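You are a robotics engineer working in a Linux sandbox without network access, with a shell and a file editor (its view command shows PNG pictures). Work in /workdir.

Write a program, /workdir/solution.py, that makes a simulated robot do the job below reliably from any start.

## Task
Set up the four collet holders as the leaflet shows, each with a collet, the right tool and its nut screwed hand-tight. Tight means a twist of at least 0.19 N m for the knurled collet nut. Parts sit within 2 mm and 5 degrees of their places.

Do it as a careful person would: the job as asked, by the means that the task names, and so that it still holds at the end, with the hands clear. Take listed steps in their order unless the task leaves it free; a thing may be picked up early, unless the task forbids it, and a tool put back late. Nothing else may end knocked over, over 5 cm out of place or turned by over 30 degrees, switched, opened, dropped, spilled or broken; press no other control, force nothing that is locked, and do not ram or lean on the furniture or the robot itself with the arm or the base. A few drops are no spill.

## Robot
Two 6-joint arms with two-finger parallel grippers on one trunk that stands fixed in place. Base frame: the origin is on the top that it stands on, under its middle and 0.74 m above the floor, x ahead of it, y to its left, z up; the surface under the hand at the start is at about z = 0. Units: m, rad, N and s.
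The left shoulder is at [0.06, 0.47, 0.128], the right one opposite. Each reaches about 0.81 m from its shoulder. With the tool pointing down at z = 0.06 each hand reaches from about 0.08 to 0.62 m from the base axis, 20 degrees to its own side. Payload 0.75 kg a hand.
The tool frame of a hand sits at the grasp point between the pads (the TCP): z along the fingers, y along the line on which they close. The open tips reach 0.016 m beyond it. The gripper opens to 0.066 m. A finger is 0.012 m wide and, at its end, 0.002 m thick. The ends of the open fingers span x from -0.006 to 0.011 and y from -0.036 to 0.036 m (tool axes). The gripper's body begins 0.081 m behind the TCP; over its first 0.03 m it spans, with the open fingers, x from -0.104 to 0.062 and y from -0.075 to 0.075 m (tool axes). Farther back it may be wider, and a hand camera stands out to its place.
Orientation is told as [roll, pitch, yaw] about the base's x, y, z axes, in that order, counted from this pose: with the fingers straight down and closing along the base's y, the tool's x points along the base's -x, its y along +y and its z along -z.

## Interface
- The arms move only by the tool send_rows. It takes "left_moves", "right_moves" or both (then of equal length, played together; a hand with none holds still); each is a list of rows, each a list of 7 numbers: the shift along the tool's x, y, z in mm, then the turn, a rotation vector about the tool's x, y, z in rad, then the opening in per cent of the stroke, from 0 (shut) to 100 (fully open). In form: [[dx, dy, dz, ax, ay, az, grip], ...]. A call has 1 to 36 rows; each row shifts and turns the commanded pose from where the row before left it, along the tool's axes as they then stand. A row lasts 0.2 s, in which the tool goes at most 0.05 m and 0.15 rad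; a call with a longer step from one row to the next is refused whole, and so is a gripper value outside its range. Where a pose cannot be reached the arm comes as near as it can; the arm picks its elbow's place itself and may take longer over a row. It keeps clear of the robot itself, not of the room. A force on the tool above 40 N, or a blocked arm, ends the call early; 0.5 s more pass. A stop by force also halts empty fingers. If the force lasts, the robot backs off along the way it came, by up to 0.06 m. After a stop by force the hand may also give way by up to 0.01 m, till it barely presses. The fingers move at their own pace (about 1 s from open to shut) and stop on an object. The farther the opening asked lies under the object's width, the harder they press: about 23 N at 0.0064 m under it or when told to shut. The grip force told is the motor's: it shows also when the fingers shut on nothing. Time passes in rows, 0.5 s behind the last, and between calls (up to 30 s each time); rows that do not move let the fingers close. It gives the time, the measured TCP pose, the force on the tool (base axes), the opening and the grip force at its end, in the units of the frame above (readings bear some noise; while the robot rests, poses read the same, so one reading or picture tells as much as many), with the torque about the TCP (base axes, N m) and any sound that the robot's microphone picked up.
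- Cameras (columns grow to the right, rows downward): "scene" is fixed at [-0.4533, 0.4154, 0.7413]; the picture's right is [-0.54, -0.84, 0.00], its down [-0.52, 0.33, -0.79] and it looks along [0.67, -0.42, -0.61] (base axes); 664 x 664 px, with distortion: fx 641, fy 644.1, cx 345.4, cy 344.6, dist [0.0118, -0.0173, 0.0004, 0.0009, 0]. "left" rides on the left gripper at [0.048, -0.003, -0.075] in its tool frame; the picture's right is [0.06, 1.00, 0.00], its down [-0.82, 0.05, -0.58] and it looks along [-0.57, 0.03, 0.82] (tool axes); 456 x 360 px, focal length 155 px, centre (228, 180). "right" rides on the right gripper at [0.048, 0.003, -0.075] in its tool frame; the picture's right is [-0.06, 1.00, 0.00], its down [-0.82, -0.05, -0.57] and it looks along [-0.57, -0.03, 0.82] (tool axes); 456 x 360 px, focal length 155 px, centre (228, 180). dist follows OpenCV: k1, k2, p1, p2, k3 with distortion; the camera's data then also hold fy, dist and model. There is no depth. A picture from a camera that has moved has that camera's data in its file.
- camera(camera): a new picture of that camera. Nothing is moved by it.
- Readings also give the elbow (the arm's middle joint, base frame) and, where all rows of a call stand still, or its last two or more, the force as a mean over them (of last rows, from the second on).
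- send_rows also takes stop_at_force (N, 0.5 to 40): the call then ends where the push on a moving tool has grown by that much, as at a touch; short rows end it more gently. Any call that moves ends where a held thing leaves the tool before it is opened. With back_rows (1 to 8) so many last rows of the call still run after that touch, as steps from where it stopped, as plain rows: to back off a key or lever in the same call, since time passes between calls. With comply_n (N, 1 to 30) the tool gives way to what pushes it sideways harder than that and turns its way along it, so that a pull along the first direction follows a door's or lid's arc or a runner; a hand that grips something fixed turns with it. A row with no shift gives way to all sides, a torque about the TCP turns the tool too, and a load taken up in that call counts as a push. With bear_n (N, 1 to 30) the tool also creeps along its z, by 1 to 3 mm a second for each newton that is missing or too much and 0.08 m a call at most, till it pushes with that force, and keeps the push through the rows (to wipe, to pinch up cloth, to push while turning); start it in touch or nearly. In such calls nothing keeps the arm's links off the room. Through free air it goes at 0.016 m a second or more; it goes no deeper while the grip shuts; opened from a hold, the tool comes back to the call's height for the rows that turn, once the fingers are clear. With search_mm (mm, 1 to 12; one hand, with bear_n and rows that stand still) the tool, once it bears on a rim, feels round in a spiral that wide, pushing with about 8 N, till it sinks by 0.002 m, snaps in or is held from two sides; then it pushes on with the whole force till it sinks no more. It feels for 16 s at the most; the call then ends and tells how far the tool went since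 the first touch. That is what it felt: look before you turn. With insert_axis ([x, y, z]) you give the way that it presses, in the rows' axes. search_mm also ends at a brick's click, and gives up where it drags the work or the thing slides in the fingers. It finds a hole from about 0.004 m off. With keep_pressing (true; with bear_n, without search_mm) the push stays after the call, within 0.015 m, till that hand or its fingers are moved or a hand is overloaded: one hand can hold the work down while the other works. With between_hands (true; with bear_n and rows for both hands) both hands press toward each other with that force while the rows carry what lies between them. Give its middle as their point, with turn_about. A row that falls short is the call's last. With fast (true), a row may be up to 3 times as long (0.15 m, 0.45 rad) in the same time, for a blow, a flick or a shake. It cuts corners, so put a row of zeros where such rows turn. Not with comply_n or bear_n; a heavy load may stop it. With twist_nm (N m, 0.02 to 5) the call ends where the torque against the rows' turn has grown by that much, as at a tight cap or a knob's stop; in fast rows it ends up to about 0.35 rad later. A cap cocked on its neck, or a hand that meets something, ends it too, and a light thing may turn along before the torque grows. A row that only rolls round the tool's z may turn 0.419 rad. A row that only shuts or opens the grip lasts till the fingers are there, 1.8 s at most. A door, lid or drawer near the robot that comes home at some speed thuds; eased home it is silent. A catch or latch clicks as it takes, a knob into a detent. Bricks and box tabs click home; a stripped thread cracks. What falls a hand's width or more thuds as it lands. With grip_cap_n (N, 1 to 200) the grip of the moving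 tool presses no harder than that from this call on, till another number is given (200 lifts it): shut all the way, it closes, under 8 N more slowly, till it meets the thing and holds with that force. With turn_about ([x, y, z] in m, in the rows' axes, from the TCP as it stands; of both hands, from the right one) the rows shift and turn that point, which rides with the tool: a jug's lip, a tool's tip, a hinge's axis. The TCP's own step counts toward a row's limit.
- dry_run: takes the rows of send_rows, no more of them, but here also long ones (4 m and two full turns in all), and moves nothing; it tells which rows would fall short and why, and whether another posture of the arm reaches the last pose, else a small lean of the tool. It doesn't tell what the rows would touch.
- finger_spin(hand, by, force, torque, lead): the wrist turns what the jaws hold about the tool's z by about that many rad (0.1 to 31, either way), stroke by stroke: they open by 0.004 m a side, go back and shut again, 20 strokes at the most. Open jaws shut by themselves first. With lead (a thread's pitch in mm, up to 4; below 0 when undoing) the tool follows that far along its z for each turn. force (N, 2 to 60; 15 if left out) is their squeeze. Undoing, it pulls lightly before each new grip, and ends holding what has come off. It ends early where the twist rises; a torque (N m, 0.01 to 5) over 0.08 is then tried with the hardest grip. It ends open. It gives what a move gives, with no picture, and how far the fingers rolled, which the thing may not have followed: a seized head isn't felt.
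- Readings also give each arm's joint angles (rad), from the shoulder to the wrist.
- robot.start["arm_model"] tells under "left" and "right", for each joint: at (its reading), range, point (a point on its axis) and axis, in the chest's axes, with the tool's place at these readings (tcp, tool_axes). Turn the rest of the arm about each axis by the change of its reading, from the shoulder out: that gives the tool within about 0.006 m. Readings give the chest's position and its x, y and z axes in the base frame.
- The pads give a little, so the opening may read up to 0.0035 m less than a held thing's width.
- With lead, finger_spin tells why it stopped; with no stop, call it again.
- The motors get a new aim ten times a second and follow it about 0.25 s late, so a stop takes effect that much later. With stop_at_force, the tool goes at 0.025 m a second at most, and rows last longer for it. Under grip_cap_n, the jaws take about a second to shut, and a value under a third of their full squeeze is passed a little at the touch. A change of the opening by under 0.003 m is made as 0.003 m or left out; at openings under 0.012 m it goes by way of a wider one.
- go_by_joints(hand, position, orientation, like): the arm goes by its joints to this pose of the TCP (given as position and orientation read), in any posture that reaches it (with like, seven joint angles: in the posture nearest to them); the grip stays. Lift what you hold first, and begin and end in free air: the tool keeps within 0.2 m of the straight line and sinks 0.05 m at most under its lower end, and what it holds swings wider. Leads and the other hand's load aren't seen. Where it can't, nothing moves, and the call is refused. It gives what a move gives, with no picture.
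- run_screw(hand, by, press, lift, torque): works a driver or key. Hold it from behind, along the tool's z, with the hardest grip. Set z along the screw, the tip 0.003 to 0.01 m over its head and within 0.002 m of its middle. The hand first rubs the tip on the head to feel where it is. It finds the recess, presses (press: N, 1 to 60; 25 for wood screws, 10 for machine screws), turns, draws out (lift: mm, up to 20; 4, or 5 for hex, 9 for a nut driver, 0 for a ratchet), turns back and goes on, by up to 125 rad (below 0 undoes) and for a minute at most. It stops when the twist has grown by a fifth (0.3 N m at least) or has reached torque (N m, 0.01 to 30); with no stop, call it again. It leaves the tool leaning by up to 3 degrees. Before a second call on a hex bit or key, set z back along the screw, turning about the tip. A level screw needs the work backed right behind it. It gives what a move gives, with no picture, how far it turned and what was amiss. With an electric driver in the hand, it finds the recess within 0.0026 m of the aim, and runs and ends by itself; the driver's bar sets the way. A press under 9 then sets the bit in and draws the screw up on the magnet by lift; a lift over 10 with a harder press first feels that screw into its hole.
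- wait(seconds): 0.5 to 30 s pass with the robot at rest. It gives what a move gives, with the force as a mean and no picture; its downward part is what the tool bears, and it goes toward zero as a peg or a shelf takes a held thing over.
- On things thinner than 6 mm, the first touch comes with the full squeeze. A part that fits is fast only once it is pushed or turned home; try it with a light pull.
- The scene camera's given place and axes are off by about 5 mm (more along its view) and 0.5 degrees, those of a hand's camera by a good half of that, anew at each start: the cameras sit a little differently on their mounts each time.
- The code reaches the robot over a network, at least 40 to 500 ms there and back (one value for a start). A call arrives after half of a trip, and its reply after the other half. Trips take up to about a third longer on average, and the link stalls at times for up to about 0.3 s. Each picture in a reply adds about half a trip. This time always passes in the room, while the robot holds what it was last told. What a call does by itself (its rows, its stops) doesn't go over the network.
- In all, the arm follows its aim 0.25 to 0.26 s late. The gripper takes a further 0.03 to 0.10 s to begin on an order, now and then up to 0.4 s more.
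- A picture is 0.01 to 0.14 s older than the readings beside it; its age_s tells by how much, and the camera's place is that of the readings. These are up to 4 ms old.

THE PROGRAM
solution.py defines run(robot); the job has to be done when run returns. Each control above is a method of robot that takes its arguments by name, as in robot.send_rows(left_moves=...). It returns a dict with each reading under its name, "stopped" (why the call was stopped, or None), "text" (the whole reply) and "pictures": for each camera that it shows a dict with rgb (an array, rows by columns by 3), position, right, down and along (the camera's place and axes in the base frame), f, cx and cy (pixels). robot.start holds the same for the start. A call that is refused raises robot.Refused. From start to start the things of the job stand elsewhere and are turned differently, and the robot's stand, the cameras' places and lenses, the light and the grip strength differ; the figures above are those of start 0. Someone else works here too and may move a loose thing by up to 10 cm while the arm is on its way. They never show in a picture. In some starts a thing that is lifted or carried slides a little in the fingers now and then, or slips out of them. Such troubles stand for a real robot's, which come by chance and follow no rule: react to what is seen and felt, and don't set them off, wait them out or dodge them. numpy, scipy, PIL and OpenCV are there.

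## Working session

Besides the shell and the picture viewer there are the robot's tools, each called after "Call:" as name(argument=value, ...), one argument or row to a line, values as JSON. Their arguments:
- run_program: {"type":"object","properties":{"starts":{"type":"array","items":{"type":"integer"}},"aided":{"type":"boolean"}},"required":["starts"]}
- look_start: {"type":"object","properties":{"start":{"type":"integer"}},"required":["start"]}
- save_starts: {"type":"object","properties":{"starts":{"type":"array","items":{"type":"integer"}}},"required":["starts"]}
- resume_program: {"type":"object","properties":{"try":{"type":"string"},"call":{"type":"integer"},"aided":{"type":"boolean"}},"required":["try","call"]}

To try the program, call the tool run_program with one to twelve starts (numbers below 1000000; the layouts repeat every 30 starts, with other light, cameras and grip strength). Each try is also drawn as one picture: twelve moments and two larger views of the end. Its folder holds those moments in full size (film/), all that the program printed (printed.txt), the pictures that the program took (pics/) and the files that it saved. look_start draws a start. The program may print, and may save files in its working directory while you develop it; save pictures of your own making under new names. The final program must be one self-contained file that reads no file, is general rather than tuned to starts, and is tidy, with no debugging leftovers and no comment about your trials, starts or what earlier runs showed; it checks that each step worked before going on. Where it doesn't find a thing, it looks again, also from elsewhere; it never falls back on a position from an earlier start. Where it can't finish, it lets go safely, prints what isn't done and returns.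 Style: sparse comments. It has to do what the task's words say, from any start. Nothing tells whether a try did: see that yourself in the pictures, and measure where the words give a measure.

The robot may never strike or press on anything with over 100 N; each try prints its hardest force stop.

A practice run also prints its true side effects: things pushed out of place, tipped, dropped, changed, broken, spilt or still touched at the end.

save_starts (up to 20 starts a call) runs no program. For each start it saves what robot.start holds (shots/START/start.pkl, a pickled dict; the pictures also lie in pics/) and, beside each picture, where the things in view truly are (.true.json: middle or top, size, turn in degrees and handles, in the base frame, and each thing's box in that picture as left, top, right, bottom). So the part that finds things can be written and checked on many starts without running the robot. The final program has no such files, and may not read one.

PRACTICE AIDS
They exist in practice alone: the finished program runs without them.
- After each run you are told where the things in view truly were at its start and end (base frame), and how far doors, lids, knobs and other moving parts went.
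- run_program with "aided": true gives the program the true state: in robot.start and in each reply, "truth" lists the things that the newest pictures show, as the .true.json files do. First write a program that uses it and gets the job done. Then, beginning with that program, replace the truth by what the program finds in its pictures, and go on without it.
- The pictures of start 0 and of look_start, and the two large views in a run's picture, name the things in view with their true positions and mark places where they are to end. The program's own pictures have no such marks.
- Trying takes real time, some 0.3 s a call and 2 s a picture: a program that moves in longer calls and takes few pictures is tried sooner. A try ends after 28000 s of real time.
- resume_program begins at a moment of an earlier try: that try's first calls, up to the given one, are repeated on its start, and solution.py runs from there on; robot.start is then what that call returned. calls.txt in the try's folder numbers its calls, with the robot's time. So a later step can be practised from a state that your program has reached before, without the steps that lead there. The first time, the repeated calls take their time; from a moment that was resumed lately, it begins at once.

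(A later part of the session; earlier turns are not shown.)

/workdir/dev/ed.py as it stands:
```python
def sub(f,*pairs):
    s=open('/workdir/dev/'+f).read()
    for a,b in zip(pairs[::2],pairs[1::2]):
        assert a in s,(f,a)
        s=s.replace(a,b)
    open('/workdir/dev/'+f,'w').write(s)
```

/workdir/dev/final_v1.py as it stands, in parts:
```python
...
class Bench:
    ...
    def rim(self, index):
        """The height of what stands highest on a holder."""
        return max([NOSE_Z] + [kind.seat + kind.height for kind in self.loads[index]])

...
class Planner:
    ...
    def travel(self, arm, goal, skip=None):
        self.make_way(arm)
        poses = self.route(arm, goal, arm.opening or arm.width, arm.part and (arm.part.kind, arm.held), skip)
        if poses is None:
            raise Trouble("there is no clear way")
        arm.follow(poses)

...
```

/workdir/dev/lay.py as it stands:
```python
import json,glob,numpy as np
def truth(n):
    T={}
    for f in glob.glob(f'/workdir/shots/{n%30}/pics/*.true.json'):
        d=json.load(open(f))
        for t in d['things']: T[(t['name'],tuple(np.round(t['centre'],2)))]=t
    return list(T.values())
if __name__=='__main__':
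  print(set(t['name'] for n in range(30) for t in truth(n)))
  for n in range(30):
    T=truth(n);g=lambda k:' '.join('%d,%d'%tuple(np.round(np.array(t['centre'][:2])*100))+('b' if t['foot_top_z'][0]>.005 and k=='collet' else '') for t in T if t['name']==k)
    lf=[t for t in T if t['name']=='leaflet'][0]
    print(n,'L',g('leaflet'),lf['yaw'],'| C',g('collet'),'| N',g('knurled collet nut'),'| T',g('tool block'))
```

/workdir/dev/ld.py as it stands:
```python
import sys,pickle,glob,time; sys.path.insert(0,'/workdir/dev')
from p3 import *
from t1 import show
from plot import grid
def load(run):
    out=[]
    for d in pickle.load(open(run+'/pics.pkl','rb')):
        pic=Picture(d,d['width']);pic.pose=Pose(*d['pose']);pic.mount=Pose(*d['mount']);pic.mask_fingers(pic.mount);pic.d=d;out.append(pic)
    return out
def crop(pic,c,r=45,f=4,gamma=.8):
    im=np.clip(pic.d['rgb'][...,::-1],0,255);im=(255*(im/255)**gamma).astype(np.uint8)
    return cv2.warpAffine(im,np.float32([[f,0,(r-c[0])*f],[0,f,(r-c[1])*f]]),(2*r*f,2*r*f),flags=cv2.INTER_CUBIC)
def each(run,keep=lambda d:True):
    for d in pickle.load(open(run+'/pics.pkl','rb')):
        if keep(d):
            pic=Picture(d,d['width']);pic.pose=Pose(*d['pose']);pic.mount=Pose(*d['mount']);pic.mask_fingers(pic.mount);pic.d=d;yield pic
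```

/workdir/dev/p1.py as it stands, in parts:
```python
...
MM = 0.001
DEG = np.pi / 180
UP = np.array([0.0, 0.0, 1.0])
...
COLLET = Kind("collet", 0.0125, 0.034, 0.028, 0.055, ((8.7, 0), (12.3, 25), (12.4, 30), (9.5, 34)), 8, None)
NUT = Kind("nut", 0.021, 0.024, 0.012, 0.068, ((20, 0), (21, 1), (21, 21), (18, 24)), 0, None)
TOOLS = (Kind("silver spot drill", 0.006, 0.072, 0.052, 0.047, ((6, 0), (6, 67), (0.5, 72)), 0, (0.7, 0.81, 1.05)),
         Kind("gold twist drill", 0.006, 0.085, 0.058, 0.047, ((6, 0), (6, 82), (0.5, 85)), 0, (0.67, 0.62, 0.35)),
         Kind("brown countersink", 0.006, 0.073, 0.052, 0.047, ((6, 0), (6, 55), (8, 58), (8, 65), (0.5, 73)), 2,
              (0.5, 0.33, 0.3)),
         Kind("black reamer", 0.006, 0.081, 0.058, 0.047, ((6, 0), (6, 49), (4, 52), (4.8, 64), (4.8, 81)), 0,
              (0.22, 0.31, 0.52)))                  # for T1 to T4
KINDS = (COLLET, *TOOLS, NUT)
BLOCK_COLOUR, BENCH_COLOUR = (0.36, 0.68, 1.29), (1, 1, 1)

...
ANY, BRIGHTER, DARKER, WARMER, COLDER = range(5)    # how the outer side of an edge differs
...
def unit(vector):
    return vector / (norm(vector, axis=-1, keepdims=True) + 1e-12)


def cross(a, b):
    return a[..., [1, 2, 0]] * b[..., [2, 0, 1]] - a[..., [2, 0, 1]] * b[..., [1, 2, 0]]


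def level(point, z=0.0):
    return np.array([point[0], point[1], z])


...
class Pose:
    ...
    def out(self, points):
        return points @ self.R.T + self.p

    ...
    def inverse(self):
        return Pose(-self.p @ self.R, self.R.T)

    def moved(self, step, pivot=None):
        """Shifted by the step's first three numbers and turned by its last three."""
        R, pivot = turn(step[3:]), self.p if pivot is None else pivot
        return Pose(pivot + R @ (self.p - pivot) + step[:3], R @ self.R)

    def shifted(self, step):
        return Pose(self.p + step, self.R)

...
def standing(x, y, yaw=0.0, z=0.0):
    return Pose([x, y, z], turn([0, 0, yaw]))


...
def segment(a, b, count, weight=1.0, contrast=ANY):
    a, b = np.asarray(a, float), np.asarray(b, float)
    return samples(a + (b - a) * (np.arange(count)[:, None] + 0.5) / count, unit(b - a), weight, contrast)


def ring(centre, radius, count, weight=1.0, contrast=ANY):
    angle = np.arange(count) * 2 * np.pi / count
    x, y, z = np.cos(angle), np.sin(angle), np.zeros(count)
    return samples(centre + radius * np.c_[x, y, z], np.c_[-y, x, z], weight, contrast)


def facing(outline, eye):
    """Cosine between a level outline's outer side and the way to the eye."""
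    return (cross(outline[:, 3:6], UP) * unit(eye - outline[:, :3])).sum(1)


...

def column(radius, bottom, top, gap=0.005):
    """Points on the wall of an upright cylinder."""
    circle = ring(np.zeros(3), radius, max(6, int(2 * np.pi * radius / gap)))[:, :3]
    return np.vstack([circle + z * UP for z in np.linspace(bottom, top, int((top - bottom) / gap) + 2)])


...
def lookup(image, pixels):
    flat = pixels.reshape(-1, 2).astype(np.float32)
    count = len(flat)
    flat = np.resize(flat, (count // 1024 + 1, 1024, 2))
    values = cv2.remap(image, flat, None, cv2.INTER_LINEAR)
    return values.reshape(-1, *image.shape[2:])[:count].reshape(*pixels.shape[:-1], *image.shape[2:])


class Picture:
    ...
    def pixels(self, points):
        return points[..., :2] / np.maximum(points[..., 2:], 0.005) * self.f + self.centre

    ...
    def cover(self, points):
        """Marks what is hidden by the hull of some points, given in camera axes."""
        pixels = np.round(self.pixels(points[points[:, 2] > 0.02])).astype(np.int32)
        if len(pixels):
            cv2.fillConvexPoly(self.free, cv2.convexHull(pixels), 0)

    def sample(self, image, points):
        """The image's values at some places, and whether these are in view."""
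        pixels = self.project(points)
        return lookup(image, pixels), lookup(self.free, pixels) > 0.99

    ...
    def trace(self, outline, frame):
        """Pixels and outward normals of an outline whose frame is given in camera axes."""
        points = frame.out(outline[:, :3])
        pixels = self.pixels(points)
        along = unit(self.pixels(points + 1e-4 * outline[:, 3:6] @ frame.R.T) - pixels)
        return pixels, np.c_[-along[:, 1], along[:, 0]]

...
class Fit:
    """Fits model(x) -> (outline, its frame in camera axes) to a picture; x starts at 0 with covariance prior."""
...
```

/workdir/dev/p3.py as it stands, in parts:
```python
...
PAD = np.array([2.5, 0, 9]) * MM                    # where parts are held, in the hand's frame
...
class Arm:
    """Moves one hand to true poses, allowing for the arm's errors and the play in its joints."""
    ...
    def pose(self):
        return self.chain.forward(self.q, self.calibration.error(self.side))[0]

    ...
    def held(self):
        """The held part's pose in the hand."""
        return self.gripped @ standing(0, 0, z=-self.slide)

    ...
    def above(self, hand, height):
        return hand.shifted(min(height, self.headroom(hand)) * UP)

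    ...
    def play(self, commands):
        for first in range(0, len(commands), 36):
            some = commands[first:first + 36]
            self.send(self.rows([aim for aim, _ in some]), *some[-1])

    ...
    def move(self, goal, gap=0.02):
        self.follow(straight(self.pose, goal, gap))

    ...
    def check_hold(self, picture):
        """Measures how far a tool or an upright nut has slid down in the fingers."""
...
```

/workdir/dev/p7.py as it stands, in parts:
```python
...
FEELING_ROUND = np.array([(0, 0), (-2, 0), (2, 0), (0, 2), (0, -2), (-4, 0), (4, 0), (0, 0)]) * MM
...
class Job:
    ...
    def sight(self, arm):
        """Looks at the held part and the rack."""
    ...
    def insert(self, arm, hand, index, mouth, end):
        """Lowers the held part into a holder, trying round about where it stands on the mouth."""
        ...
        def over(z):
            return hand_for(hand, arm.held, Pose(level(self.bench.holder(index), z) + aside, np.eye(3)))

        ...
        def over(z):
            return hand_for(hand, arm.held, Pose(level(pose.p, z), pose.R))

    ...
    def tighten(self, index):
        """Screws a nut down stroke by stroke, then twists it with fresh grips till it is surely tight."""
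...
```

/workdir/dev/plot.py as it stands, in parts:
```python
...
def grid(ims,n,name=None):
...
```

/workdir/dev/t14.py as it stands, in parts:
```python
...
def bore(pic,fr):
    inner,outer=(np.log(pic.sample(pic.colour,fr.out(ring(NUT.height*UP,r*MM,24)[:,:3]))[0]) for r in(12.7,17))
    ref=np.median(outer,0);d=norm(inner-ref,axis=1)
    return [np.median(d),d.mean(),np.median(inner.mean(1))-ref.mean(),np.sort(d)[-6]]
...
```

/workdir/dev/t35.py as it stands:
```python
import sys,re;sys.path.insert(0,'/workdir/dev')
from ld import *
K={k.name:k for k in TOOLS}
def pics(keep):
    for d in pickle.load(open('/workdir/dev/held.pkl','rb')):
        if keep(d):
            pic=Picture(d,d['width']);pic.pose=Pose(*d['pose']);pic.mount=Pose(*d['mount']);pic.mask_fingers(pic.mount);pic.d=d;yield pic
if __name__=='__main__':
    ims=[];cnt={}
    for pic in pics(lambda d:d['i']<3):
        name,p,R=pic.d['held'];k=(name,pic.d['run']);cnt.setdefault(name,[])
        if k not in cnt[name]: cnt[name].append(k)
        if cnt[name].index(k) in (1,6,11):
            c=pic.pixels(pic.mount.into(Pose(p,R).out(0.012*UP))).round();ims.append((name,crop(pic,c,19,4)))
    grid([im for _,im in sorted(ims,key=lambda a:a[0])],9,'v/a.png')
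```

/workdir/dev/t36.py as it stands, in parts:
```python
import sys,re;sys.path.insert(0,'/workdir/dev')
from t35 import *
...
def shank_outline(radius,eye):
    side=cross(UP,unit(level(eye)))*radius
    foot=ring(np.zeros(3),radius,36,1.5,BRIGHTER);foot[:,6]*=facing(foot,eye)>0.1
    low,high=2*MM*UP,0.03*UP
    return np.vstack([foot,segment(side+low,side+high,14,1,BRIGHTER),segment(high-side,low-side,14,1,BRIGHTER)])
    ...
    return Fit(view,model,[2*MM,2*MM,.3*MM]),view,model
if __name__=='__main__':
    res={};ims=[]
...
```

View /workdir/v/a.png

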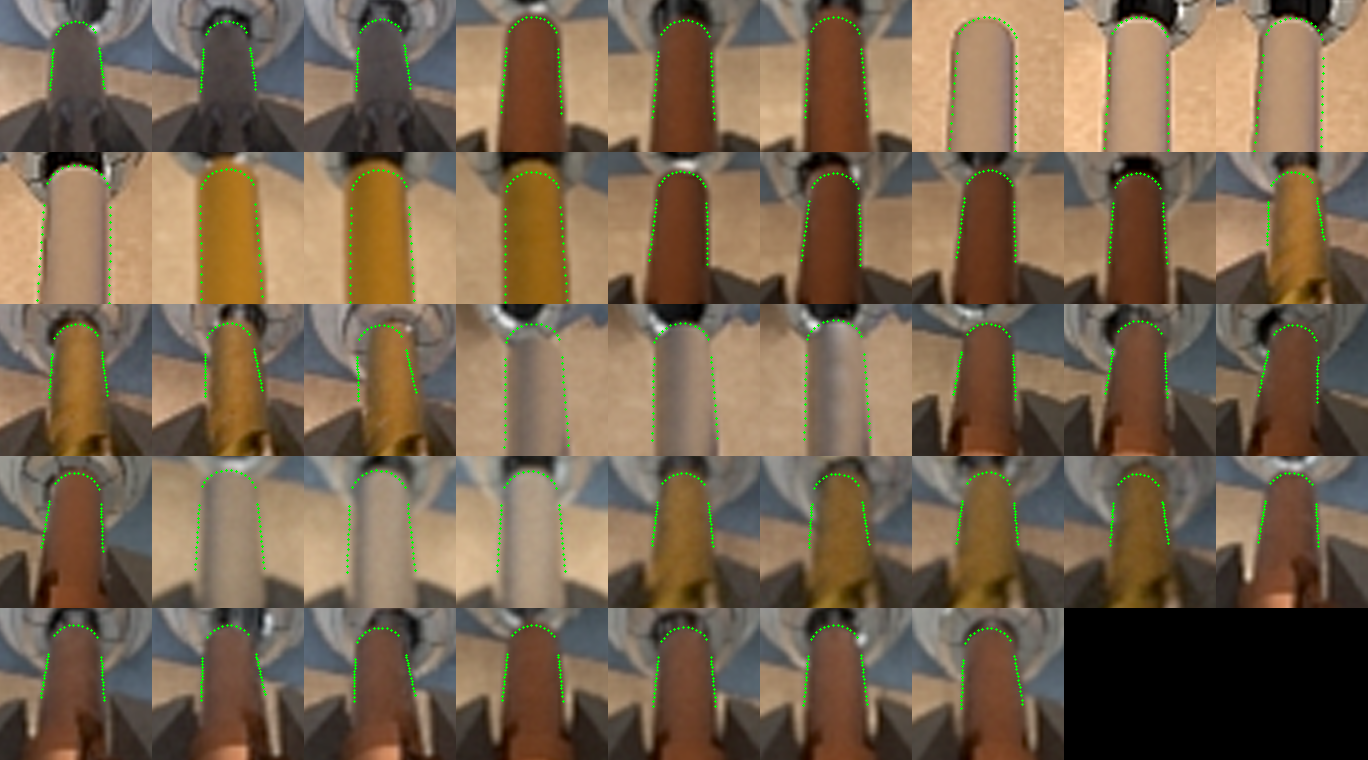

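```bash
cd /workdir && cat > dev/t37.py <<'E'
import sys,re;sys.path.insert(0,'/workdir/dev')
from t36 import *
def fit2(pic,kind,held,mode,sat,amp):
    mount=pic.mount;pivot=held.out(kind.hold*UP)
    def tilted(x): return held.moved(np.r_[0,0,0,(x[0]*Y+x[1]*cross(Y,held.R[:,2]))/kind.hold],pivot)
    def model(x):
        frame=mount.inverse()@tilted(x)
        return shank_outline(kind.radius+x[2],frame.inverse().p),frame
    middle=(mount.inverse()@held).out(np.outer(np.linspace(.008,.024,9),UP))
    own=np.median(lookup(pic.colour,pic.pixels(middle)),0)
    view=copy(pic)
    diff={'lin':lambda:pic.colour-own,'sqrt':lambda:2*(np.sqrt(pic.colour)-np.sqrt(own))*.7,'rel':lambda:(pic.colour-own)/(own.mean()+.2)*.8}[mode]()
    view.colour=np.repeat(amp*np.tanh(norm(diff,axis=2,keepdims=True)/sat),3,2)
    return Fit(view,model,[2*MM,2*MM,.3*MM]),view,model
if __name__=='__main__':
  P=list(pics(lambda d:d['i'] in(1,2)))
  for mode,sat,amp in eval(sys.argv[1]):
    res={}
    for pic in P:
        d=pic.d;name,p,R=d['held'];f,view,model=fit2(pic,K[name],Pose(p,R),mode,sat,amp)
        res.setdefault((name[:5],d['run'],d['key'],d['lean'],d['B'],tuple(d['E'] or ())),[]).append((*(f.x/MM),f.score))
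    print(mode,sat,amp)
    for name in('black','brown','gold ','silve'):
        V=[(k,np.array(v)) for k,v in res.items() if k[0]==name]
        a=np.array([v[0] for k,v in V]);b=np.array([v[1] for k,v in V])
        ok=np.array([k[4]==0 and len(k[5])==2 for k,v in V]);E=np.array([k[5] for (k,v),o in zip(V,ok) if o]);m=(a+b)[ok]/2
        print('  ',name,'high',a.mean(0).round(2),'sd',a.std(0)[:2].round(2),'| d mean',(b-a).mean(0)[:2].round(2),'sd',(b-a).std(0)[:2].round(2),'min s %.2f'%min(a[:,3].min(),b[:,3].min()),'E',E.mean(0).round(2),'r %.2f %.2f'%tuple(np.corrcoef(E[:,i],m[:,i])[0,1] for i in(0,1)))
E
OMP_NUM_THREADS=1 timeout 500 python3 dev/t37.py "[('lin',.3,.6),('lin',.5,.8),('lin',1,1.5),('sqrt',.5,.8),('rel',.5,.8)]"
```

```text
lin 0.3 0.6
   black high [-0.9   0.15 -0.56  0.82] sd [0.79 0.4 ] | d mean [1.27 0.04] sd [1.61 0.44] min s 0.57 E [-0.12 -0.12] r -0.16 0.00
   brown high [-1.4   0.41 -0.3   0.85] sd [1.   0.66] | d mean [0.2  0.04] sd [0.52 0.17] min s 0.60 E [-0.35  0.14] r 0.40 0.46
   gold  high [-1.38 -0.3  -0.24  0.69] sd [1.23 0.54] | d mean [-0.    0.09] sd [1.08 0.48] min s 0.36 E [-0.22 -0.14] r 0.05 0.10
   silve high [-1.03 -0.04 -0.02  0.69] sd [0.99 0.88] | d mean [-0.18 -0.26] sd [1.25 0.48] min s 0.33 E [-0.47 -0.22] r 0.07 0.14
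lin 0.5 0.8
   black high [-0.71  0.12 -0.44  0.85] sd [0.83 0.39] | d mean [1.35 0.03] sd [1.87 0.37] min s 0.65 E [-0.12 -0.12] r -0.16 0.03
   brown high [-1.22  0.47 -0.22  0.88] sd [0.95 0.64] | d mean [0.88 0.05] sd [2.06 0.2 ] min s 0.64 E [-0.35  0.14] r -0.27 0.45
   gold  high [-1.21 -0.22 -0.18  0.84] sd [0.53 0.32] | d mean [0.13 0.03] sd [0.39 0.19] min s 0.51 E [-0.22 -0.14] r 0.00 0.16
   silve high [-0.76 -0.03 -0.04  0.7 ] sd [1.08 1.02] | d mean [-0.36 -0.16] sd [1.25 0.77] min s 0.39 E [-0.47 -0.22] r 0.10 -0.05
lin 1 1.5
   black high [-0.71  0.06 -0.32  0.87] sd [0.79 0.39] | d mean [ 1.85 -0.02] sd [1.94 0.31] min s 0.70 E [-0.12 -0.12] r -0.28 0.16
   brown high [-1.11  0.47 -0.15  0.89] sd [0.9  0.64] | d mean [0.73 0.  ] sd [1.88 0.16] min s 0.63 E [-0.35  0.14] r -0.07 0.45
   gold  high [-1.01 -0.17 -0.09  0.88] sd [0.51 0.31] | d mean [0.2  0.05] sd [0.78 0.38] min s 0.58 E [-0.22 -0.14] r -0.01 0.09
   silve high [-0.6  -0.04 -0.02  0.72] sd [1.19 0.98] | d mean [-0.38 -0.06] sd [1.33 0.83] min s 0.42 E [-0.47 -0.22] r 0.18 0.01
sqrt 0.5 0.8
   black high [-0.69  0.11 -0.47  0.85] sd [0.84 0.4 ] | d mean [1.03 0.02] sd [1.44 0.4 ] min s 0.66 E [-0.12 -0.12] r -0.16 0.01
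   brown high [-1.23  0.44 -0.26  0.88] sd [0.97 0.64] | d mean [0.6  0.02] sd [1.58 0.15] min s 0.65 E [-0.35  0.14] r -0.01 0.48
   gold  high [-1.12 -0.17 -0.26  0.83] sd [0.62 0.31] | d mean [0.21 0.  ] sd [0.6 0.3] min s 0.53 E [-0.22 -0.14] r 0.07 0.07
   silve high [-0.69 -0.   -0.04  0.69] sd [1.12 1.04] | d mean [-0.38 -0.19] sd [1.29 0.64] min s 0.39 E [-0.47 -0.22] r 0.08 -0.04
rel 0.5 0.8
   black high [-0.87  0.14 -0.53  0.84] sd [0.77 0.41] | d mean [1.33 0.02] sd [1.51 0.42] min s 0.65 E [-0.12 -0.12] r -0.18 0.02
   brown high [-1.31  0.43 -0.27  0.88] sd [0.99 0.65] | d mean [0.51 0.03] sd [1.63 0.19] min s 0.67 E [-0.35  0.14] r 0.02 0.46
   gold  high [-1.25 -0.2  -0.19  0.83] sd [0.51 0.34] | d mean [0.15 0.03] sd [0.39 0.21] min s 0.52 E [-0.22 -0.14] r 0.01 0.15
   silve high [-0.72 -0.1  -0.03  0.69] sd [1.1  0.83] | d mean [-0.35 -0.14] sd [1.29 0.33] min s 0.39 E [-0.47 -0.22] r 0.08 0.09
```

```bash
cd /workdir && cat > dev/t38.py <<'E'
import sys,re;sys.path.insert(0,'/workdir/dev')
from t37 import *
res={};FR=[(0,0),(-2,0),(2,0),(0,2),(0,-2),(-4,0),(4,0),(0,0),None]
for pic in pics(lambda d:d['i']>0 and not d['held'][0].startswith('sil')):
    d=pic.d;name,p,R=d['held'];f,view,model=fit2(pic,K[name],Pose(p,R),'lin',.5,.8)
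    res.setdefault((name[:5],d['run'],d['key'],d['lean'],d['B'],tuple(d['E'] or ())),[]).append((*(f.x/MM),f.score))
for k,v in sorted(res.items(),key=lambda kv:(kv[0][0],kv[1][0][0])):
    if k[4] or k[0]=='brown': print(k[0],k[1],'l%d B%d'%k[3:5],FR[k[4]] if k[4] else '','E',np.round(k[5],1),' '.join('(%.1f,%.1f s%.1f)'%(r[0],r[1],r[3]) for r in v))
E
OMP_NUM_THREADS=1 timeout 500 python3 dev/t38.py
```

```text
black 02021 l0 B1 (-2, 0) E [ 1.1 -0.9] (-1.4,-0.3 s0.8) (3.3,-0.3 s0.8) (0.4,-0.9 s0.8)
brown 02046 l10 B2 (2, 0) E [-1.3 -0.4] (-2.6,1.1 s0.9) (-1.7,1.2 s0.8) (-2.7,0.9 s0.9) (-3.1,-0.7 s0.8)
brown 02252 l0 B3 (0, 2) E [-0.9 -2.5] (-2.6,0.2 s1.0) (3.7,0.5 s0.8) (-2.9,-2.8 s0.9) (-3.0,-3.0 s0.9) (-1.1,-2.7 s0.8)
brown 02255 l0 B2 (2, 0) E [-2.6 -0.6] (-2.3,0.8 s1.0) (-1.3,0.9 s0.9) (-0.8,0.4 s0.9) (1.4,-0.6 s0.9)
brown 02245 l0 B0  E [-1.4  0.4] (-2.0,0.7 s0.9) (4.2,0.8 s0.8)
brown 02021 l0 B0  E [-0.6  0. ] (-2.0,0.8 s0.9) (-1.6,0.8 s0.9)
brown 02242 l0 B0  E [-1.3 -0.6] (-1.9,-0.6 s0.9) (-1.2,-0.7 s0.9)
brown 02024 l0 B0  E [-0.6  0.4] (-1.7,1.3 s1.0) (-1.5,1.2 s0.9)
brown 0209 l0 B0  E [-0.4  0.7] (-1.7,0.7 s0.9) (-1.8,0.4 s0.9)
brown 02244 l0 B8 None E [] (-1.5,1.2 s1.0) (-1.3,1.1 s0.9) (-1.1,2.9 s0.8) (1.1,1.4 s0.8) (3.4,1.5 s0.9) (3.8,1.0 s0.9) (6.6,0.9 s0.9) (9.0,1.2 s0.9) (5.3,0.4 s0.6)
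brown 02240 l0 B0  E [-1.4  0.1] (-1.5,0.1 s0.9) (2.9,0.6 s0.7)
brown 02247 l0 B0  E [-0.9 -0.3] (-1.4,-0.7 s0.9) (3.1,-0.4 s0.8)
brown 02023 l10 B1 (-2, 0) E [1.7 0.5] (-1.4,1.3 s1.0) (-0.8,1.5 s0.9) (1.7,0.2 s0.9)
brown 0206 l0 B0  E [-0.1 -0.2] (-1.3,0.7 s0.6) (-1.4,1.1 s0.8)
brown 0205 l0 B0  E [0.3 0.8] (-1.2,0.8 s0.8) (-0.7,0.6 s0.8)
brown 02243 l0 B0  E [-0.6 -1.4] (-1.1,0.5 s0.9) (-1.7,0.4 s0.8)
brown 02223 l10 B0  E [0.8 0.3] (-1.1,0.5 s1.0) (-0.6,0.3 s0.9)
brown 0226 l0 B0  E [-0.4  0.7] (-1.0,-0.4 s0.7) (-0.7,-0.3 s0.8)
brown 0201 l0 B0  E [0.  0.3] (-0.9,0.6 s0.8) (-0.9,0.7 s0.9)
brown 0207 l0 B0  E [-0.1  1.2] (-0.9,1.9 s1.0) (-1.0,2.0 s0.8)
brown 02026 l0 B0  E [-0.6 -0.2] (-0.9,0.2 s0.7) (-1.5,0.5 s0.8)
brown 02230 l0 B0  E [ 0.6 -0.5] (-0.8,-0.6 s0.9) (-0.9,-0.6 s0.9)
brown 02257 l0 B0  E [0.4 0. ] (-0.7,-0.2 s0.9) (-0.5,-0.2 s0.9)
brown 02054 l0 B0  E [-0.5 -0.3] (-0.4,0.4 s0.9) (-0.6,0.4 s0.9)
brown 0204 l0 B0  E [-0.2  1.2] (0.2,0.3 s0.8) (-0.6,0.4 s0.9)
brown 02244 l-46 B0  E [-0.2  0.1] (2.2,0.0 s0.9) (0.2,-0.4 s0.8)
gold  02247 l0 B2 (2, 0) E [-1.7 -0.4] (-1.8,-0.5 s0.9) (-1.9,-0.5 s0.9) (-2.1,-0.4 s0.8) (-2.1,-0.9 s0.9)
gold  02023 l30 B1 (-2, 0) E [ 0.7 -0.6] (-1.6,-0.4 s0.9) (-0.6,-0.3 s0.9) (-0.5,-0.2 s0.9)
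gold  02054 l0 B2 (2, 0) E [-0.4 -1. ] (-0.6,0.0 s0.7) (-0.7,-0.1 s0.6) (-0.7,-1.6 s0.5) (-1.0,-1.7 s0.7)
```

```bash
cd /workdir && cp -r dev dev_v1_backup 2>/dev/null; rm -f dev_v1_backup/*.pkl; sed -n 205,280p dev/p3.py; sed -n 1,32p dev/p7.py; sed -n 88,132p dev/p7.py; sed -n 222,270p dev/p7.py; cat dev/build.py
```

```text
        aim = self.chain.inverse(hand, self.aim + angle * self.screwing)
        row = [0, 0, sink / MM / count, 0, 0, angle / count, 100 * self.opening / STROKE]
        self.send([[float(value) for value in row]] * count, self.aim if aim is None else aim, self.slack)

    def grip(self, opening):
        self.opening = opening
        self.play([(self.aim, self.slack)])

    def shuts_on(self, kind):
        """Shuts the fingers and tells whether they meet something as thick as a kind of part."""
        self.grip(0)
        return abs(self.width - 2 * kind.radius + MM) < 4.5 * MM

    def strain(self, enough):
        """Twists what is gripped in small steps; gives the highest twist."""
        peak = 0.0
        for _ in range(7):
            self.roll(0.035)
            peak = max(peak, self.twist)
            if peak >= enough:
                break
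        return peak

    def take(self, part, planned, picture):
        """Notes how a part sits in the fingers that have just shut on it, which centre it between them."""
        seen = self.pose.inverse() @ part.pose
        at = planned.into(PAD)[2]
        R = turn(cross(planned.R[:, 2], unit(seen.R[:, 2] * [1, 0, 1]))) @ planned.R
        self.part, self.gripped, self.slide = part, Pose(seen.out(at * UP) * [1, 0, 1] - at * R[:, 2], R), 0.0
        log("held", (self.gripped.p - planned.p) * 1000, "y %.1f" % (seen.out(at * UP)[1] * 1000), "w", self.width)  #DEV
        if part.kind in TOOLS:
            self.tip = tip_patches(picture, part.kind, self.mount.inverse() @ self.gripped, np.zeros(1))[0]

    def release(self, opening, rise=0.0):
        self.part = None
        self.grip(opening)
        if rise:
            self.rise(rise)

    def check_hold(self, picture):
        """Measures how far a tool or an upright nut has slid down in the fingers."""
        kind, seen, slide = self.part.kind, self.mount.inverse() @ self.gripped, self.slide
        if kind in TOOLS:
            score = likeness(self.tip, tip_patches(picture, kind, seen, SLIDES))
            slide = SLIDES[(score + 0.08 * (abs(SLIDES - slide) < 2 * MM)).argmax()]
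            log("HOLD", kind.name, "%.1f" % (slide * 1000), "score %.2f" % score.max())  #DEV
        elif kind is NUT and self.part.posture == UPRIGHT:
            def model(x):
                frame = seen @ standing(0, 0, z=-self.slide - x[0])
                return part_outline(NUT, UPRIGHT, frame.inverse().p), frame

            fit = Fit(picture, model, [6 * MM])
            slide += fit.x[0] * (fit.score > 0.45)
            log("HOLD nut %.1f" % (1000 * (self.slide + fit.x[0])), "score %.2f" % fit.score)  #DEV
        if abs(slide - self.slide) > 2 * MM:
            log("SLID", kind.name, "%.1f" % (slide * 1000))  #DEV
            self.slide = slide

    def look(self):
        picture = Picture(self.robot.camera(camera=self.side)["pictures"][self.side], self.width)
        if self.width > 0.06 and len(self.mount_fits) < 5:
            fit = Fit(picture, lambda x: (finger_outline(self.width), self.given_mount.moved(x).inverse()),
                      [2 * MM] * 3 + [0.25 * DEG] * 3, noise=0.5)
            if fit.score > 0.6:
                self.mount_fits.append(fit.x)
                self.mount = self.given_mount.moved(np.median(self.mount_fits, 0))
        picture.mask_fingers(self.mount)
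        picture.arm, picture.q = self, self.q
        self.calibration.wander(self.side, self.pose)
        self.place(picture)
        keep(self, picture)  #DEV
        return picture

    def place(self, picture):
        """Gives a picture its pose by the present calibration; returns how that shifts the rack in it."""
        hand, slopes, _ = self.chain.forward(picture.q, self.calibration.error(self.side))
from p6 import *  #DEV


# ---------------------------------------------------------------- the job

FEELING_ROUND = np.array([(0, 0), (-2, 0), (2, 0), (0, 2), (0, -2), (-4, 0), (4, 0), (0, 0)]) * MM
SNUG, TIGHT = 0.22, 0.36        # twists as read, which holds up to 0.13 N m of the wrist's own friction


class Job:
    def __init__(self, robot):
        calibration = Calibration()
        self.bench = Bench(calibration)
        self.arms = [Arm(robot, side, calibration) for side in ("left", "right")]
        self.planner = Planner(self.bench, self.arms)
        self.scout = Scout(self.planner)
        self.tight = []

    def sight(self, arm):
        """Looks at the held part and the rack."""
        picture = arm.look()
        if arm.part:
            arm.check_hold(picture)
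            body = column(arm.part.kind.radius + 1.5 * MM, 0, arm.part.kind.height)
            picture.cover((arm.mount.inverse() @ arm.held).out(body))
            say("hold", self, arm)  #DEV
        arm.sight_rack(picture, self.bench.cylinders())
        return picture

    def approach(self, plan):
        """Brings the open fingers round the part; False where a close look calls for a new plan."""
        bench, (arm, part, held, take, _, _) = self.bench, plan

    def insert(self, arm, hand, index, mouth, end):
        """Lowers the held part into a holder, trying round about where it stands on the mouth."""
        rim, aside = self.bench.rim(index), np.zeros(3)

        def over(z):
            return hand_for(hand, arm.held, Pose(level(self.bench.holder(index), z) + aside, np.eye(3)))

        self.planner.travel(arm, arm.above(over(rim), 0.03))
        self.sight(arm)
        for x, y in FEELING_ROUND:
            aside = x * cross(UP, hand.R[:, 1]) + y * level(hand.R[:, 1])
            arm.settle(over(rim + 0.007), 1.5 * MM)
            self.sight(arm)
            arm.settle(over(rim + 0.006))
            say("over", self, arm)  #DEV
            z = arm.lower(over, mouth, end)
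            if z < (mouth + end) / 2 + MM:
                if norm(arm.miss(over(z))[:2]) > 5.5 * MM:
                    raise Trouble(f"the {arm.part.kind.name} slid off the holder")
                kind = arm.part.kind; self.sight(arm); aside = np.zeros(3); e = arm.miss(over(z)); ax = np.array([cross(UP, hand.R[:, 1]), level(hand.R[:, 1])])  #DEV
                log("ERR", kind.name, arm.side, "lean %.0f" % (np.arccos(-hand.R[2, 2]) / DEG), ax @ e[:3] * 1000, "tilt", ax @ e[3:] / DEG, "z %.1f" % (z * 1000))  #DEV
                return
            log("BLOCKED at", z)  #DEV
            arm.move(arm.pose.shifted((rim + 0.007 - z) * UP), 0.005)
        raise Trouble(f"the {arm.part.kind.name} does not go in")

    def seat(self, plan, index):
        """Puts the held part into a holder, lets go and makes sure that it is there."""
        bench, arm, kind = self.bench, plan.arm, plan.part.kind
        mouth, end = (NOSE_Z + 0.003, kind.seat + 0.005) if kind is NUT else (bench.rim(index), kind.seat + 0.002)
        self.insert(arm, plan.put, index, mouth, end)
        if kind is COLLET:
            arm.release(opening_for(kind), 0.02)
            seated = bench.shows_collet(self.sight(arm), index)
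        else:
            arm.release(opening_for(kind))
            seated = self.feels(arm, kind, hand_for(plan.put, plan.held, bench.seat(index, kind, end - kind.seat)))
        if not seated:
            raise Trouble(f"the {kind.name} does not sit in T{index + 1}")
        bench.loads[index].append(kind)
        say("SEATED", self, Part(kind, bench.seat(index, kind)))  #DEV

    def feels(self, arm, kind, hand):
        """Whether the fingers find a kind of part at a pose."""
        raise Trouble(f"no {kind.name} could be put in")

    def tighten(self, index):
        """Screws a nut down stroke by stroke, then twists it with fresh grips till it is surely tight."""
        opening, turned, peaks, snug = 2 * NUT.radius + 0.01, 0.0, [], False
        arm, around = self.reach_holder(index, NUT, opening)
        arm.settle(around(0.0045), 1.5 * MM)
        try:
            while turned < 40 and len(peaks) < 4 and max(peaks, default=0) < TIGHT:
                if not snug or arm.wrist > 2:
                    arm.roll(-2.8 - arm.wrist)
                arm.settle(around(max(0, 0.0045 - turned * 0.24 * MM)), 1.2 * MM)
                if not arm.shuts_on(NUT):
                    raise Trouble("the nut is not between the fingers")
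                if snug:
                    peaks.append(arm.strain(TIGHT))
                    snug = peaks[-1] > SNUG
                    log("PEAK", peaks[-1])  #DEV
                while arm.wrist < 2.5 and not snug:
                    angle = min(np.clip(17.5 - turned, 0.4, 2.0), 2.85 - arm.wrist)
                    arm.roll(angle, 0.3 * MM * angle)
                    turned, snug = turned + angle, arm.twist > SNUG
                log("STROKE turned %.1f" % turned, "twist", arm.twist, "snug", snug)  #DEV
                arm.grip(opening)
        finally:
            arm.release(opening, 0.025)
        log("TIGHT turned %.1f" % turned, "peaks", peaks)  #DEV
        height = self.bench.seated_height(self.sight(arm), index, NUT)
        say("tight", self, Part(NUT, self.bench.seat(index, NUT)))  #DEV
        if max(peaks, default=0) < TIGHT - 0.05:
            raise Trouble("the nut does not get tight")
        if height is not None and height > 2.5 * MM:
            raise Trouble("the nut is tight but stands too high")
        self.tight.append(index)

    def screw_on(self, index):
        self.mount(NUT, index)
        try:
            self.tighten(index)
        except Trouble as trouble:
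            print(f"T{index + 1}: {trouble}")
            log("TROUBLE tighten", index, trouble)  #DEV
            self.tighten(index)

    def work(self):
        self.scout.survey(first=True)
        steps = [(0, index, partial(self.mount, COLLET)) for index in (3, 2, 1, 0)]
        steps += [(1, index, partial(self.mount, TOOLS[index])) for index in (3, 2, 0, 1)]
        steps += [(2, index, self.screw_on) for index in range(4)]
import sys,re
# usage: build.py final | build.py dev [extra files]
mode=sys.argv[1]
import glob
parts=sorted(glob.glob('/workdir/dev/p[0-9].py'))
if len(sys.argv)>2: parts=[f'/workdir/dev/p{k}.py' for k in sys.argv[2]]
s=''
for p in parts:
    for l in open(p):
        if '#DEV' in l and (mode=='final' or l.startswith('from p')): continue
        s+=l
if mode!='final':
    s+='\n\n'+open('/workdir/dev/dbg.py').read()
    for f in sys.argv[3:]: s+='\n\n'+open('/workdir/dev/'+f).read()
s=re.sub(r'\n{4,}','\n\n\n',s)
open('/workdir/solution.py','w').write(s)
compile(s,'solution.py','exec');print(len(s.splitlines()),'lines')
```

```bash
cd /workdir && cat > /tmp/e.py <<'E'
import sys;sys.path.insert(0,'/workdir/dev')
from ed import sub
sub('p1.py',
'''KINDS = (COLLET, *TOOLS, NUT)
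''','''KINDS, FLUTED = (COLLET, *TOOLS, NUT), TOOLS[1:]
''',
'''def column(radius, bottom, top, gap=0.005):''',
'''def shank_outline(radius, eye):
    side, low, high = cross(UP, unit(level(eye))) * radius, 2 * MM * UP, 30 * MM * UP
    foot = ring(0.7 * MM * UP, radius - 0.5 * MM, 36, 1.5, BRIGHTER)
    foot[:, 6] *= facing(foot, eye) > 0.1
    flanks = [segment(a, b, 14, 1.0, BRIGHTER) for a, b in ((low + side, high + side), (high - side, low - side))]
    return np.vstack([foot, *flanks])


def column(radius, bottom, top, gap=0.005):''',
'''    def sample(self, image, points):''',
'''    def unlike(self, points):
        """A copy that is the brighter, the more it differs from the colour at some points, given in camera axes."""
        view, own = copy(self), np.median(lookup(self.colour, self.pixels(points)), 0)
        view.colour = np.repeat(0.8 * np.tanh(2 * norm(self.colour - own, axis=2, keepdims=True)), 3, 2)
        view.free = self.free.copy()
        return view

    def sample(self, image, points):''')
sub('p3.py',
'''        self.play([(self.aim, self.slack)])

''','''        self.play([(self.aim, self.slack)])
        if opening:                                 # the wrist gives up its twist as the fingers open
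            self.aim, self.slack = np.r_[self.aim[:5], self.q[5]], np.r_[self.slack[:5], 0]

''',
'''    def look(self):''',
'''    def check_tilt(self, picture):
        """Measures how a tool has tilted in the fingers; close over the bore, which blurs its foot, only sideways."""
        kind, held, across = self.part.kind, self.held, np.eye(3)[1]
        clear = self.pose.out(held.p)[2] > COLLET.seat + COLLET.height + 0.018

        def tilt(forward, sideways):
            return np.r_[0, 0, 0, forward * across + sideways * cross(across, held.R[:, 2])]

        def model(x):
            frame = self.mount.inverse() @ held.moved(tilt(*x[:2]), PAD) @ standing(0, 0, z=x[2])
            return shank_outline(kind.radius + x[3], frame.inverse().p), frame

        seen = self.mount.inverse() @ held
        wall = kind.radius * unit(level(seen.inverse().p)) + np.outer(np.linspace(0.012, 0.03, 9), UP)
        view = picture.unlike(seen.out(wall))
        view.cover(seen.out(column(0.008, 0.05, kind.height)))
        fit = Fit(view, model, [2.3 * DEG, 2.3 * DEG, 0.7 * MM, 0.3 * MM])
        log("TILT", kind.name, "clear %d" % clear, fit.x / [DEG, DEG, MM, MM], "score %.2f seen %d" % (fit.score, fit.seen))  #DEV
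        picture.__dict__.setdefault("outs", []).append(model(fit.x)); self.last_fit = fit  #DEV
        if fit.score > 0.65 and fit.seen > 15:
            self.gripped = self.gripped.moved(tilt(fit.x[0] * clear, fit.x[1]), PAD)

    def look(self):''')
sub('p7.py',
'''(0, 0), (-2, 0), (2, 0), (0, 2), (0, -2), (-4, 0), (4, 0), (0, 0)]''','''(0, 0), (-1, 0), (1.5, 0), (0, 2), (0, -2), (-3, 0), (3.5, 0), (0, 0)]''',
'''            arm.check_hold(picture)
            body''','''            arm.check_hold(picture)
            if arm.part.kind in FLUTED:
                arm.check_tilt(picture)
            body''',
'''        self.sight(arm)
        for x, y in FEELING_ROUND:
            aside =''','''        for x, y in FEELING_ROUND:
            self.sight(arm)
            aside =''',
'''            arm.move(arm.pose.shifted((rim + 0.007 - z) * UP), 0.005)
''','''            arm.move(arm.pose.shifted((rim + 0.007 - z) * UP), 0.005)
            arm.move(arm.above(over(rim), 0.03))
''',
'''kind = arm.part.kind; self.sight(arm); aside''','''kind = arm.part.kind; aside''',
'''    def tighten(self, index):''','''    def tighten(self, index, longest):''',
'''np.clip(17.5 - turned, 0.4, 2.0)''','''np.clip(17.5 - turned, SHORT_STROKE, longest)''',
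'''            self.tighten(index)
        except''','''            self.tighten(index, LONG_STROKE)
        except''',
'''            self.tighten(index)

''','''            self.tighten(index, SHORT_STROKE)

''',
'''of the wrist's own friction
''','''of the wrist's own friction
SHORT_STROKE, LONG_STROKE = 0.4, 2.0
''')
E
python3 /tmp/e.py && cat > dev/t39.py <<'E'
import sys,re;sys.path.insert(0,'/workdir/dev')
from t35 import *
import p3,types
p3.log=lambda *a:None
def check(pic):
    d=pic.d;name,p,R=d['held'];held=Pose(p,R)
    a=types.SimpleNamespace(part=types.SimpleNamespace(kind=K[name]),held=held,gripped=held,mount=pic.mount,pose=pic.pose@pic.mount.inverse())
    Arm.check_tilt(a,pic);return a.last_fit
if __name__=='__main__':
  res={}
  for pic in pics(lambda d:d['i']>0 and not d['held'][0].startswith('sil')):
    d=pic.d;name=d['held'][0];f=check(pic);h=K[name].hold/MM
    res.setdefault((name[:5],d['run'],d['key'],d['lean'],d['B'],tuple(d['E'] or ())),[]).append((f.x[0]*h,f.x[1]*h,f.x[2]/MM,f.score,f.seen))
  for name in('black','brown','gold '):
        V=[(k,np.array(v)) for k,v in res.items() if k[0]==name]
        a=np.array([v[0] for k,v in V]);b=np.array([v[1] for k,v in V])
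        ok=np.array([k[4]==0 and len(k[5])==2 for k,v in V]);E=np.array([k[5] for (k,v),o in zip(V,ok) if o]);m=a[ok]
        print(name,'high',a.mean(0).round(2),'sd',a.std(0)[:2].round(2),'| d sd',(b-a).std(0)[:2].round(2),'min',a.min(0)[3:].round(2),'E',E.mean(0).round(2),'r %.2f %.2f'%tuple(np.corrcoef(E[:,i],m[:,i])[0,1] for i in(0,1)))
        print('    x:',' '.join('%.1f'%x for x in sorted(a[:,0])))
        for k,v in V:
            if k[4]>2 or k[3]<-20: print('   ',k[1],'l%d B%d'%k[3:5],' '.join('(%.1f,%.1f s%.1f)'%(r[0],r[1],r[3]) for r in v))
E
OMP_NUM_THREADS=1 timeout 500 python3 dev/t39.py
```

```text
black high [ 0.04  0.17 -0.07  0.85 47.46] sd [0.74 0.42] | d sd [1.47 0.47] min [ 0.62 46.  ] E [-0.12 -0.12] r -0.16 0.13
    x: -1.7 -1.1 -0.7 -0.6 -0.5 -0.4 -0.4 -0.3 -0.3 -0.3 -0.2 -0.1 -0.0 0.2 0.3 0.3 0.4 0.4 0.4 0.8 1.0 1.2 1.3 1.3
brown high [-0.61  0.58 -0.02  0.87 46.74] sd [0.67 0.66] | d sd [1.28 0.33] min [ 0.61 41.5 ] E [-0.35  0.14] r 0.45 0.44
    x: -2.0 -1.8 -1.7 -1.4 -1.3 -1.2 -1.0 -1.0 -0.9 -0.8 -0.7 -0.7 -0.5 -0.5 -0.3 -0.3 -0.2 -0.2 -0.1 -0.1 -0.1 0.0 0.2 0.4 0.7
    02244 l0 B8 (-0.7,1.3 s1.0) (-0.6,1.2 s0.9) (-0.1,3.0 s0.8) (1.6,1.7 s0.8) (4.2,1.6 s0.9) (4.6,1.1 s0.9) (7.3,1.0 s0.9) (10.2,1.3 s0.9) (4.1,0.3 s0.6)
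    02244 l-46 B0 (-2.0,1.3 s0.7) (-0.4,-0.2 s0.7)
    02252 l0 B3 (-1.7,0.3 s0.9) (-1.4,0.4 s0.9) (-2.3,-2.9 s0.8) (-2.1,-3.0 s0.8) (-0.4,-2.8 s0.8)
gold  high [-0.16 -0.1  -0.02  0.82 48.38] sd [1.11 0.45] | d sd [0.38 0.2 ] min [ 0.56 46.  ] E [-0.22 -0.14] r 0.00 0.03
    x: -1.2 -1.1 -1.0 -1.0 -0.8 -0.8 -0.6 -0.5 -0.5 -0.4 -0.3 -0.3 -0.3 -0.2 -0.2 -0.2 -0.1 -0.1 -0.1 0.0 0.1 0.3 0.6 4.8
```

```bash
cd /workdir && cat > dev/t40.py <<'E'
import sys,re;sys.path.insert(0,'/workdir/dev')
from t39 import *
ims=[]
for pic in pics(lambda d:d['i']>0 and not d['held'][0].startswith('sil')):
    d=pic.d;name=d['held'][0]
    if d['i']>1 and d['lean']>-20: continue
    f=check(pic);h=K[name].hold/MM
    if name[0]=='b' and name[1]=='l' or abs(f.x[0]*h)>3 or d['lean']<-20:
        o,fr=pic.outs[-1];uv,_=pic.trace(o,fr);c=uv[:36].mean(0).round()+[0,5];im=crop(pic,c,17,5)
        for (a,b),w in zip((uv-c+17)*5,o[:,6]):
            if w: cv2.circle(im,(int(a),int(b)),1,(0,255,0),-1)
        cv2.putText(im,'%s %.1f %.1f s%.2f'%(d['run'],f.x[0]*h,f.x[1]*h,f.score),(1,165),0,.4,(0,255,255));ims.append(im)
grid(ims,8,'v/a.png')
E
OMP_NUM_THREADS=1 timeout 500 python3 dev/t40.py
```

```text
(no output)
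```

View /workdir/v/a.png

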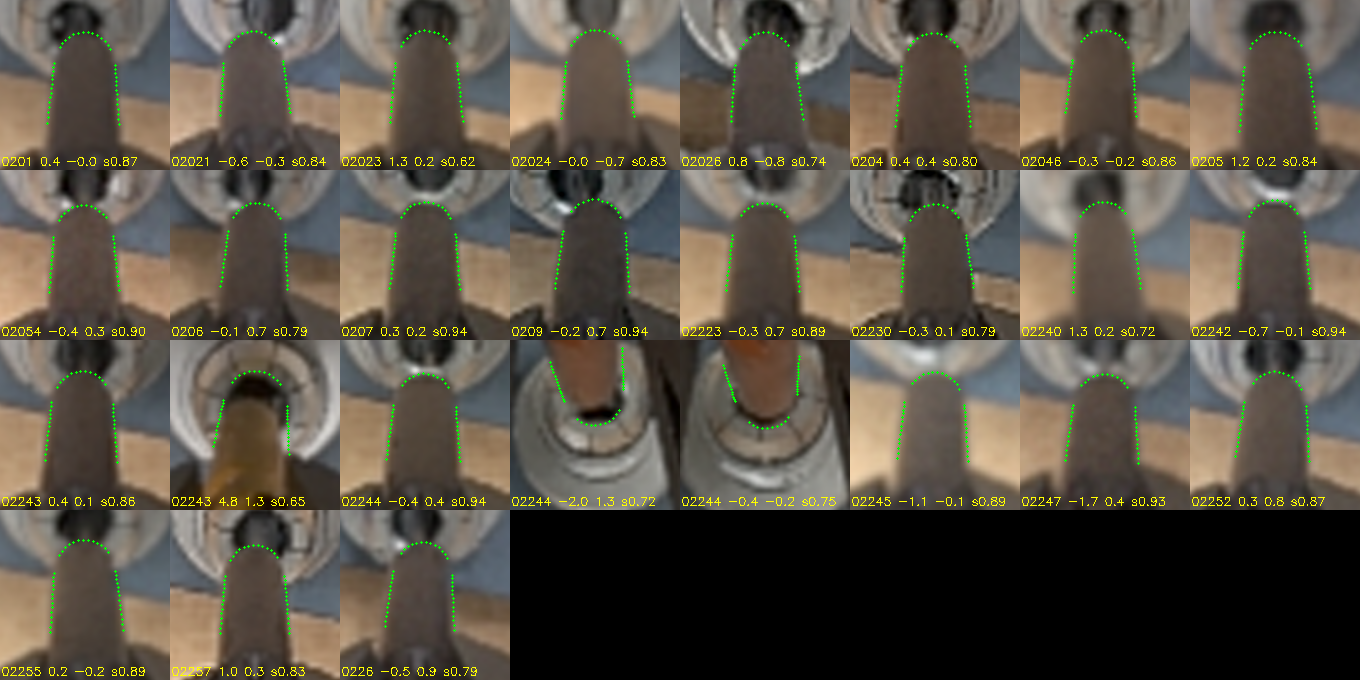

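```bash
cd /workdir && cat > /tmp/e.py <<'E'
import sys;sys.path.insert(0,'/workdir/dev')
from ed import sub
sub('p3.py',
'''        """Measures how a tool has tilted in the fingers; close over the bore, which blurs its foot, only sideways."""''',
'''        """Measures how a tool has tilted in the fingers; only sideways where its foot shows against the dark bore."""''',
'''        clear = self.pose.out(held.p)[2] > COLLET.seat + COLLET.height + 0.018
''','''        foot = self.pose.out(held.p)
        sight = picture.pose.p - foot
        clear = (foot[2] - COLLET.seat - COLLET.height) * norm(sight[:2]) / sight[2] > 0.011
''',
'fit.score > 0.65 and','fit.score > 0.7 and')
sub('p7.py',
'''        self.planner.travel(arm, arm.above(over(rim), 0.03))''','''        self.planner.travel(arm, arm.above(over(rim), rise))''',
'''            arm.move(arm.above(over(rim), 0.03))''','''            arm.move(arm.above(over(rim), rise))''',
'''        rim, aside = self.bench.rim(index), np.zeros(3)
''','''        rim, aside, rise = self.bench.rim(index), np.zeros(3), 0.045 if arm.part.kind in FLUTED else 0.03
''')
E
python3 /tmp/e.py && python3 dev/build.py dev; sed -n 1,60p dev/mock.py
```

```text
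1960 lines
import sys,pickle,time;sys.path.insert(0,'/workdir/dev')
import builtins
VERB=[0]
builtins.log=lambda *a:print(*a) if VERB[0] else None
builtins.say=builtins.trace=builtins.keep=lambda *a,**k:None
from p7 import *
from lay import truth
np.set_printoptions(suppress=True,precision=0,linewidth=220)
NAMES={'collet':COLLET,'knurled collet nut':NUT,**{k.name.split(' ',1)[1]:k for k in TOOLS}}
class Robot:
    class Refused(Exception):pass
    def __init__(s,n): s.start=pickle.load(open(f'/workdir/shots/{n}/start.pkl','rb'));s.n=0
    def dry_run(s,**k): s.n+=1;return "every row is in reach"
def play(self,commands):
    self.rows([a for a,_ in commands])
    self.aim,self.slack=commands[-1];self.q=self.aim-self.slack
Arm.play=play;Arm.look=lambda s:None
def make(n):
    r=Robot(n);job=Job(r);b=job.bench;T=truth(n);job.robot=r
    b.calibration.x[:3]=RACKS[n%30]
    for t in T:
        c=np.array(t['centre'])
        if t['name']=='leaflet':
            f=standing(*c[:2],(t['yaw']%180-90)*DEG);b.leaflet=f@standing(-.0965,0)
        elif 'block' in t['name']: b.blocks[TOOL_BLOCK if 'tool' in t['name'] else COLLET_BLOCK]=standing(*c[:2],t['yaw']*DEG)
        elif t['name'] in NAMES:
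            b.parts.append(Part(NAMES[t['name']],standing(*c[:2],z=t['foot_top_z'][0])) if t['tilt']<10 else Part(COLLET,standing(*c[:2],-.09),LYING))
    return job
def do(job,kind,index):
    b,P=job.bench,job.planner;out=''
    for _ in range(4):
        p=P.plan(kind,index);arm=p.arm;arm.opening=opening_for(kind)
        g=[1000*hand_gap(h,opening_for(kind),b.points(p.part)) for h in(p.take,p.put)]
        P.travel(arm,arm.above(p.take,headway(p.part,p.take)+.035),p.part);arm.move(p.take);b.parts.remove(p.part)
        arm.part,arm.gripped,arm.opening,arm.width=p.part,p.held,0,2*kind.radius;arm.rise(.045)
        out+='%s%.0f%s'%(arm.side[0],np.arctan2(-p.held.R[0,2],-p.held.R[2,2])/DEG,'' if min(g)>12 else '(%.0f,%.0f)'%tuple(g))
        P.travel(arm,arm.above(p.put,.06 if p.stop is not None else b.rim(index)+.026-kind.seat));arm.move(p.put);arm.part=None;arm.opening=opening_for(kind);arm.rise(.02)
        if p.stop is None: b.loads[index].append(kind);return out
        pose=p.put@p.held;b.parts.append(Part(kind,standing(*pose.out(kind.height/2*UP)[:2],bearing(pose.R[:,2])),p.stop));out+='>'
    raise Trouble('loop '+out)
STEPS=[(COLLET,i) for i in(3,2,1,0)]+[(TOOLS[i],i) for i in(3,2,0,1)]+[(NUT,i) for i in range(4)]
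RACKS=pickle.load(open('/workdir/dev/racks.pkl','rb'))
if __name__=='__main__':
  for n in eval(sys.argv[1]):
    job=make(n);t0=time.time();o=[]
    for kind,i in STEPS:
        try: o.append(do(job,kind,i))
        except Trouble as t: o.append('!'+str(t));job.arms[0].part=job.arms[1].part=None
    print(n,' '.join(o),'%.0fs %d'%(time.time()-t0,job.robot.n),flush=True)
```

```bash
cd /workdir && sed -i 's/b.rim(index)+.026-kind.seat/b.rim(index)+(.041 if kind in FLUTED else .026)-kind.seat/' dev/mock.py && (OMP_NUM_THREADS=1 timeout 560 python3 dev/mock.py "range(0,30,2)" > /tmp/m0.txt 2>&1 & OMP_NUM_THREADS=1 timeout 560 python3 dev/mock.py "range(1,30,2)" > /tmp/m1.txt 2>&1; wait); cat /tmp/m0.txt /tmp/m1.txt | wc -l; grep -E '!|Error' /tmp/m0.txt /tmp/m1.txt | head; head -2 /tmp/m0.txt
```

```text
30
/tmp/m0.txt:18 l38 l20 l-0 !no collet was found r-0 r-0 r-10 r-0 l-0 r-10 r-0 r-0 15s 92
0 l10 l-0 l-0 l-0 r-0 r-0 r38 r20 l-0 l-10 l-0 r-0 13s 95
2 l10 l-0 l-0 l-0 r-0 r-0 r38 r20 l-0 l-0 l-0 r-0 14s 93
```

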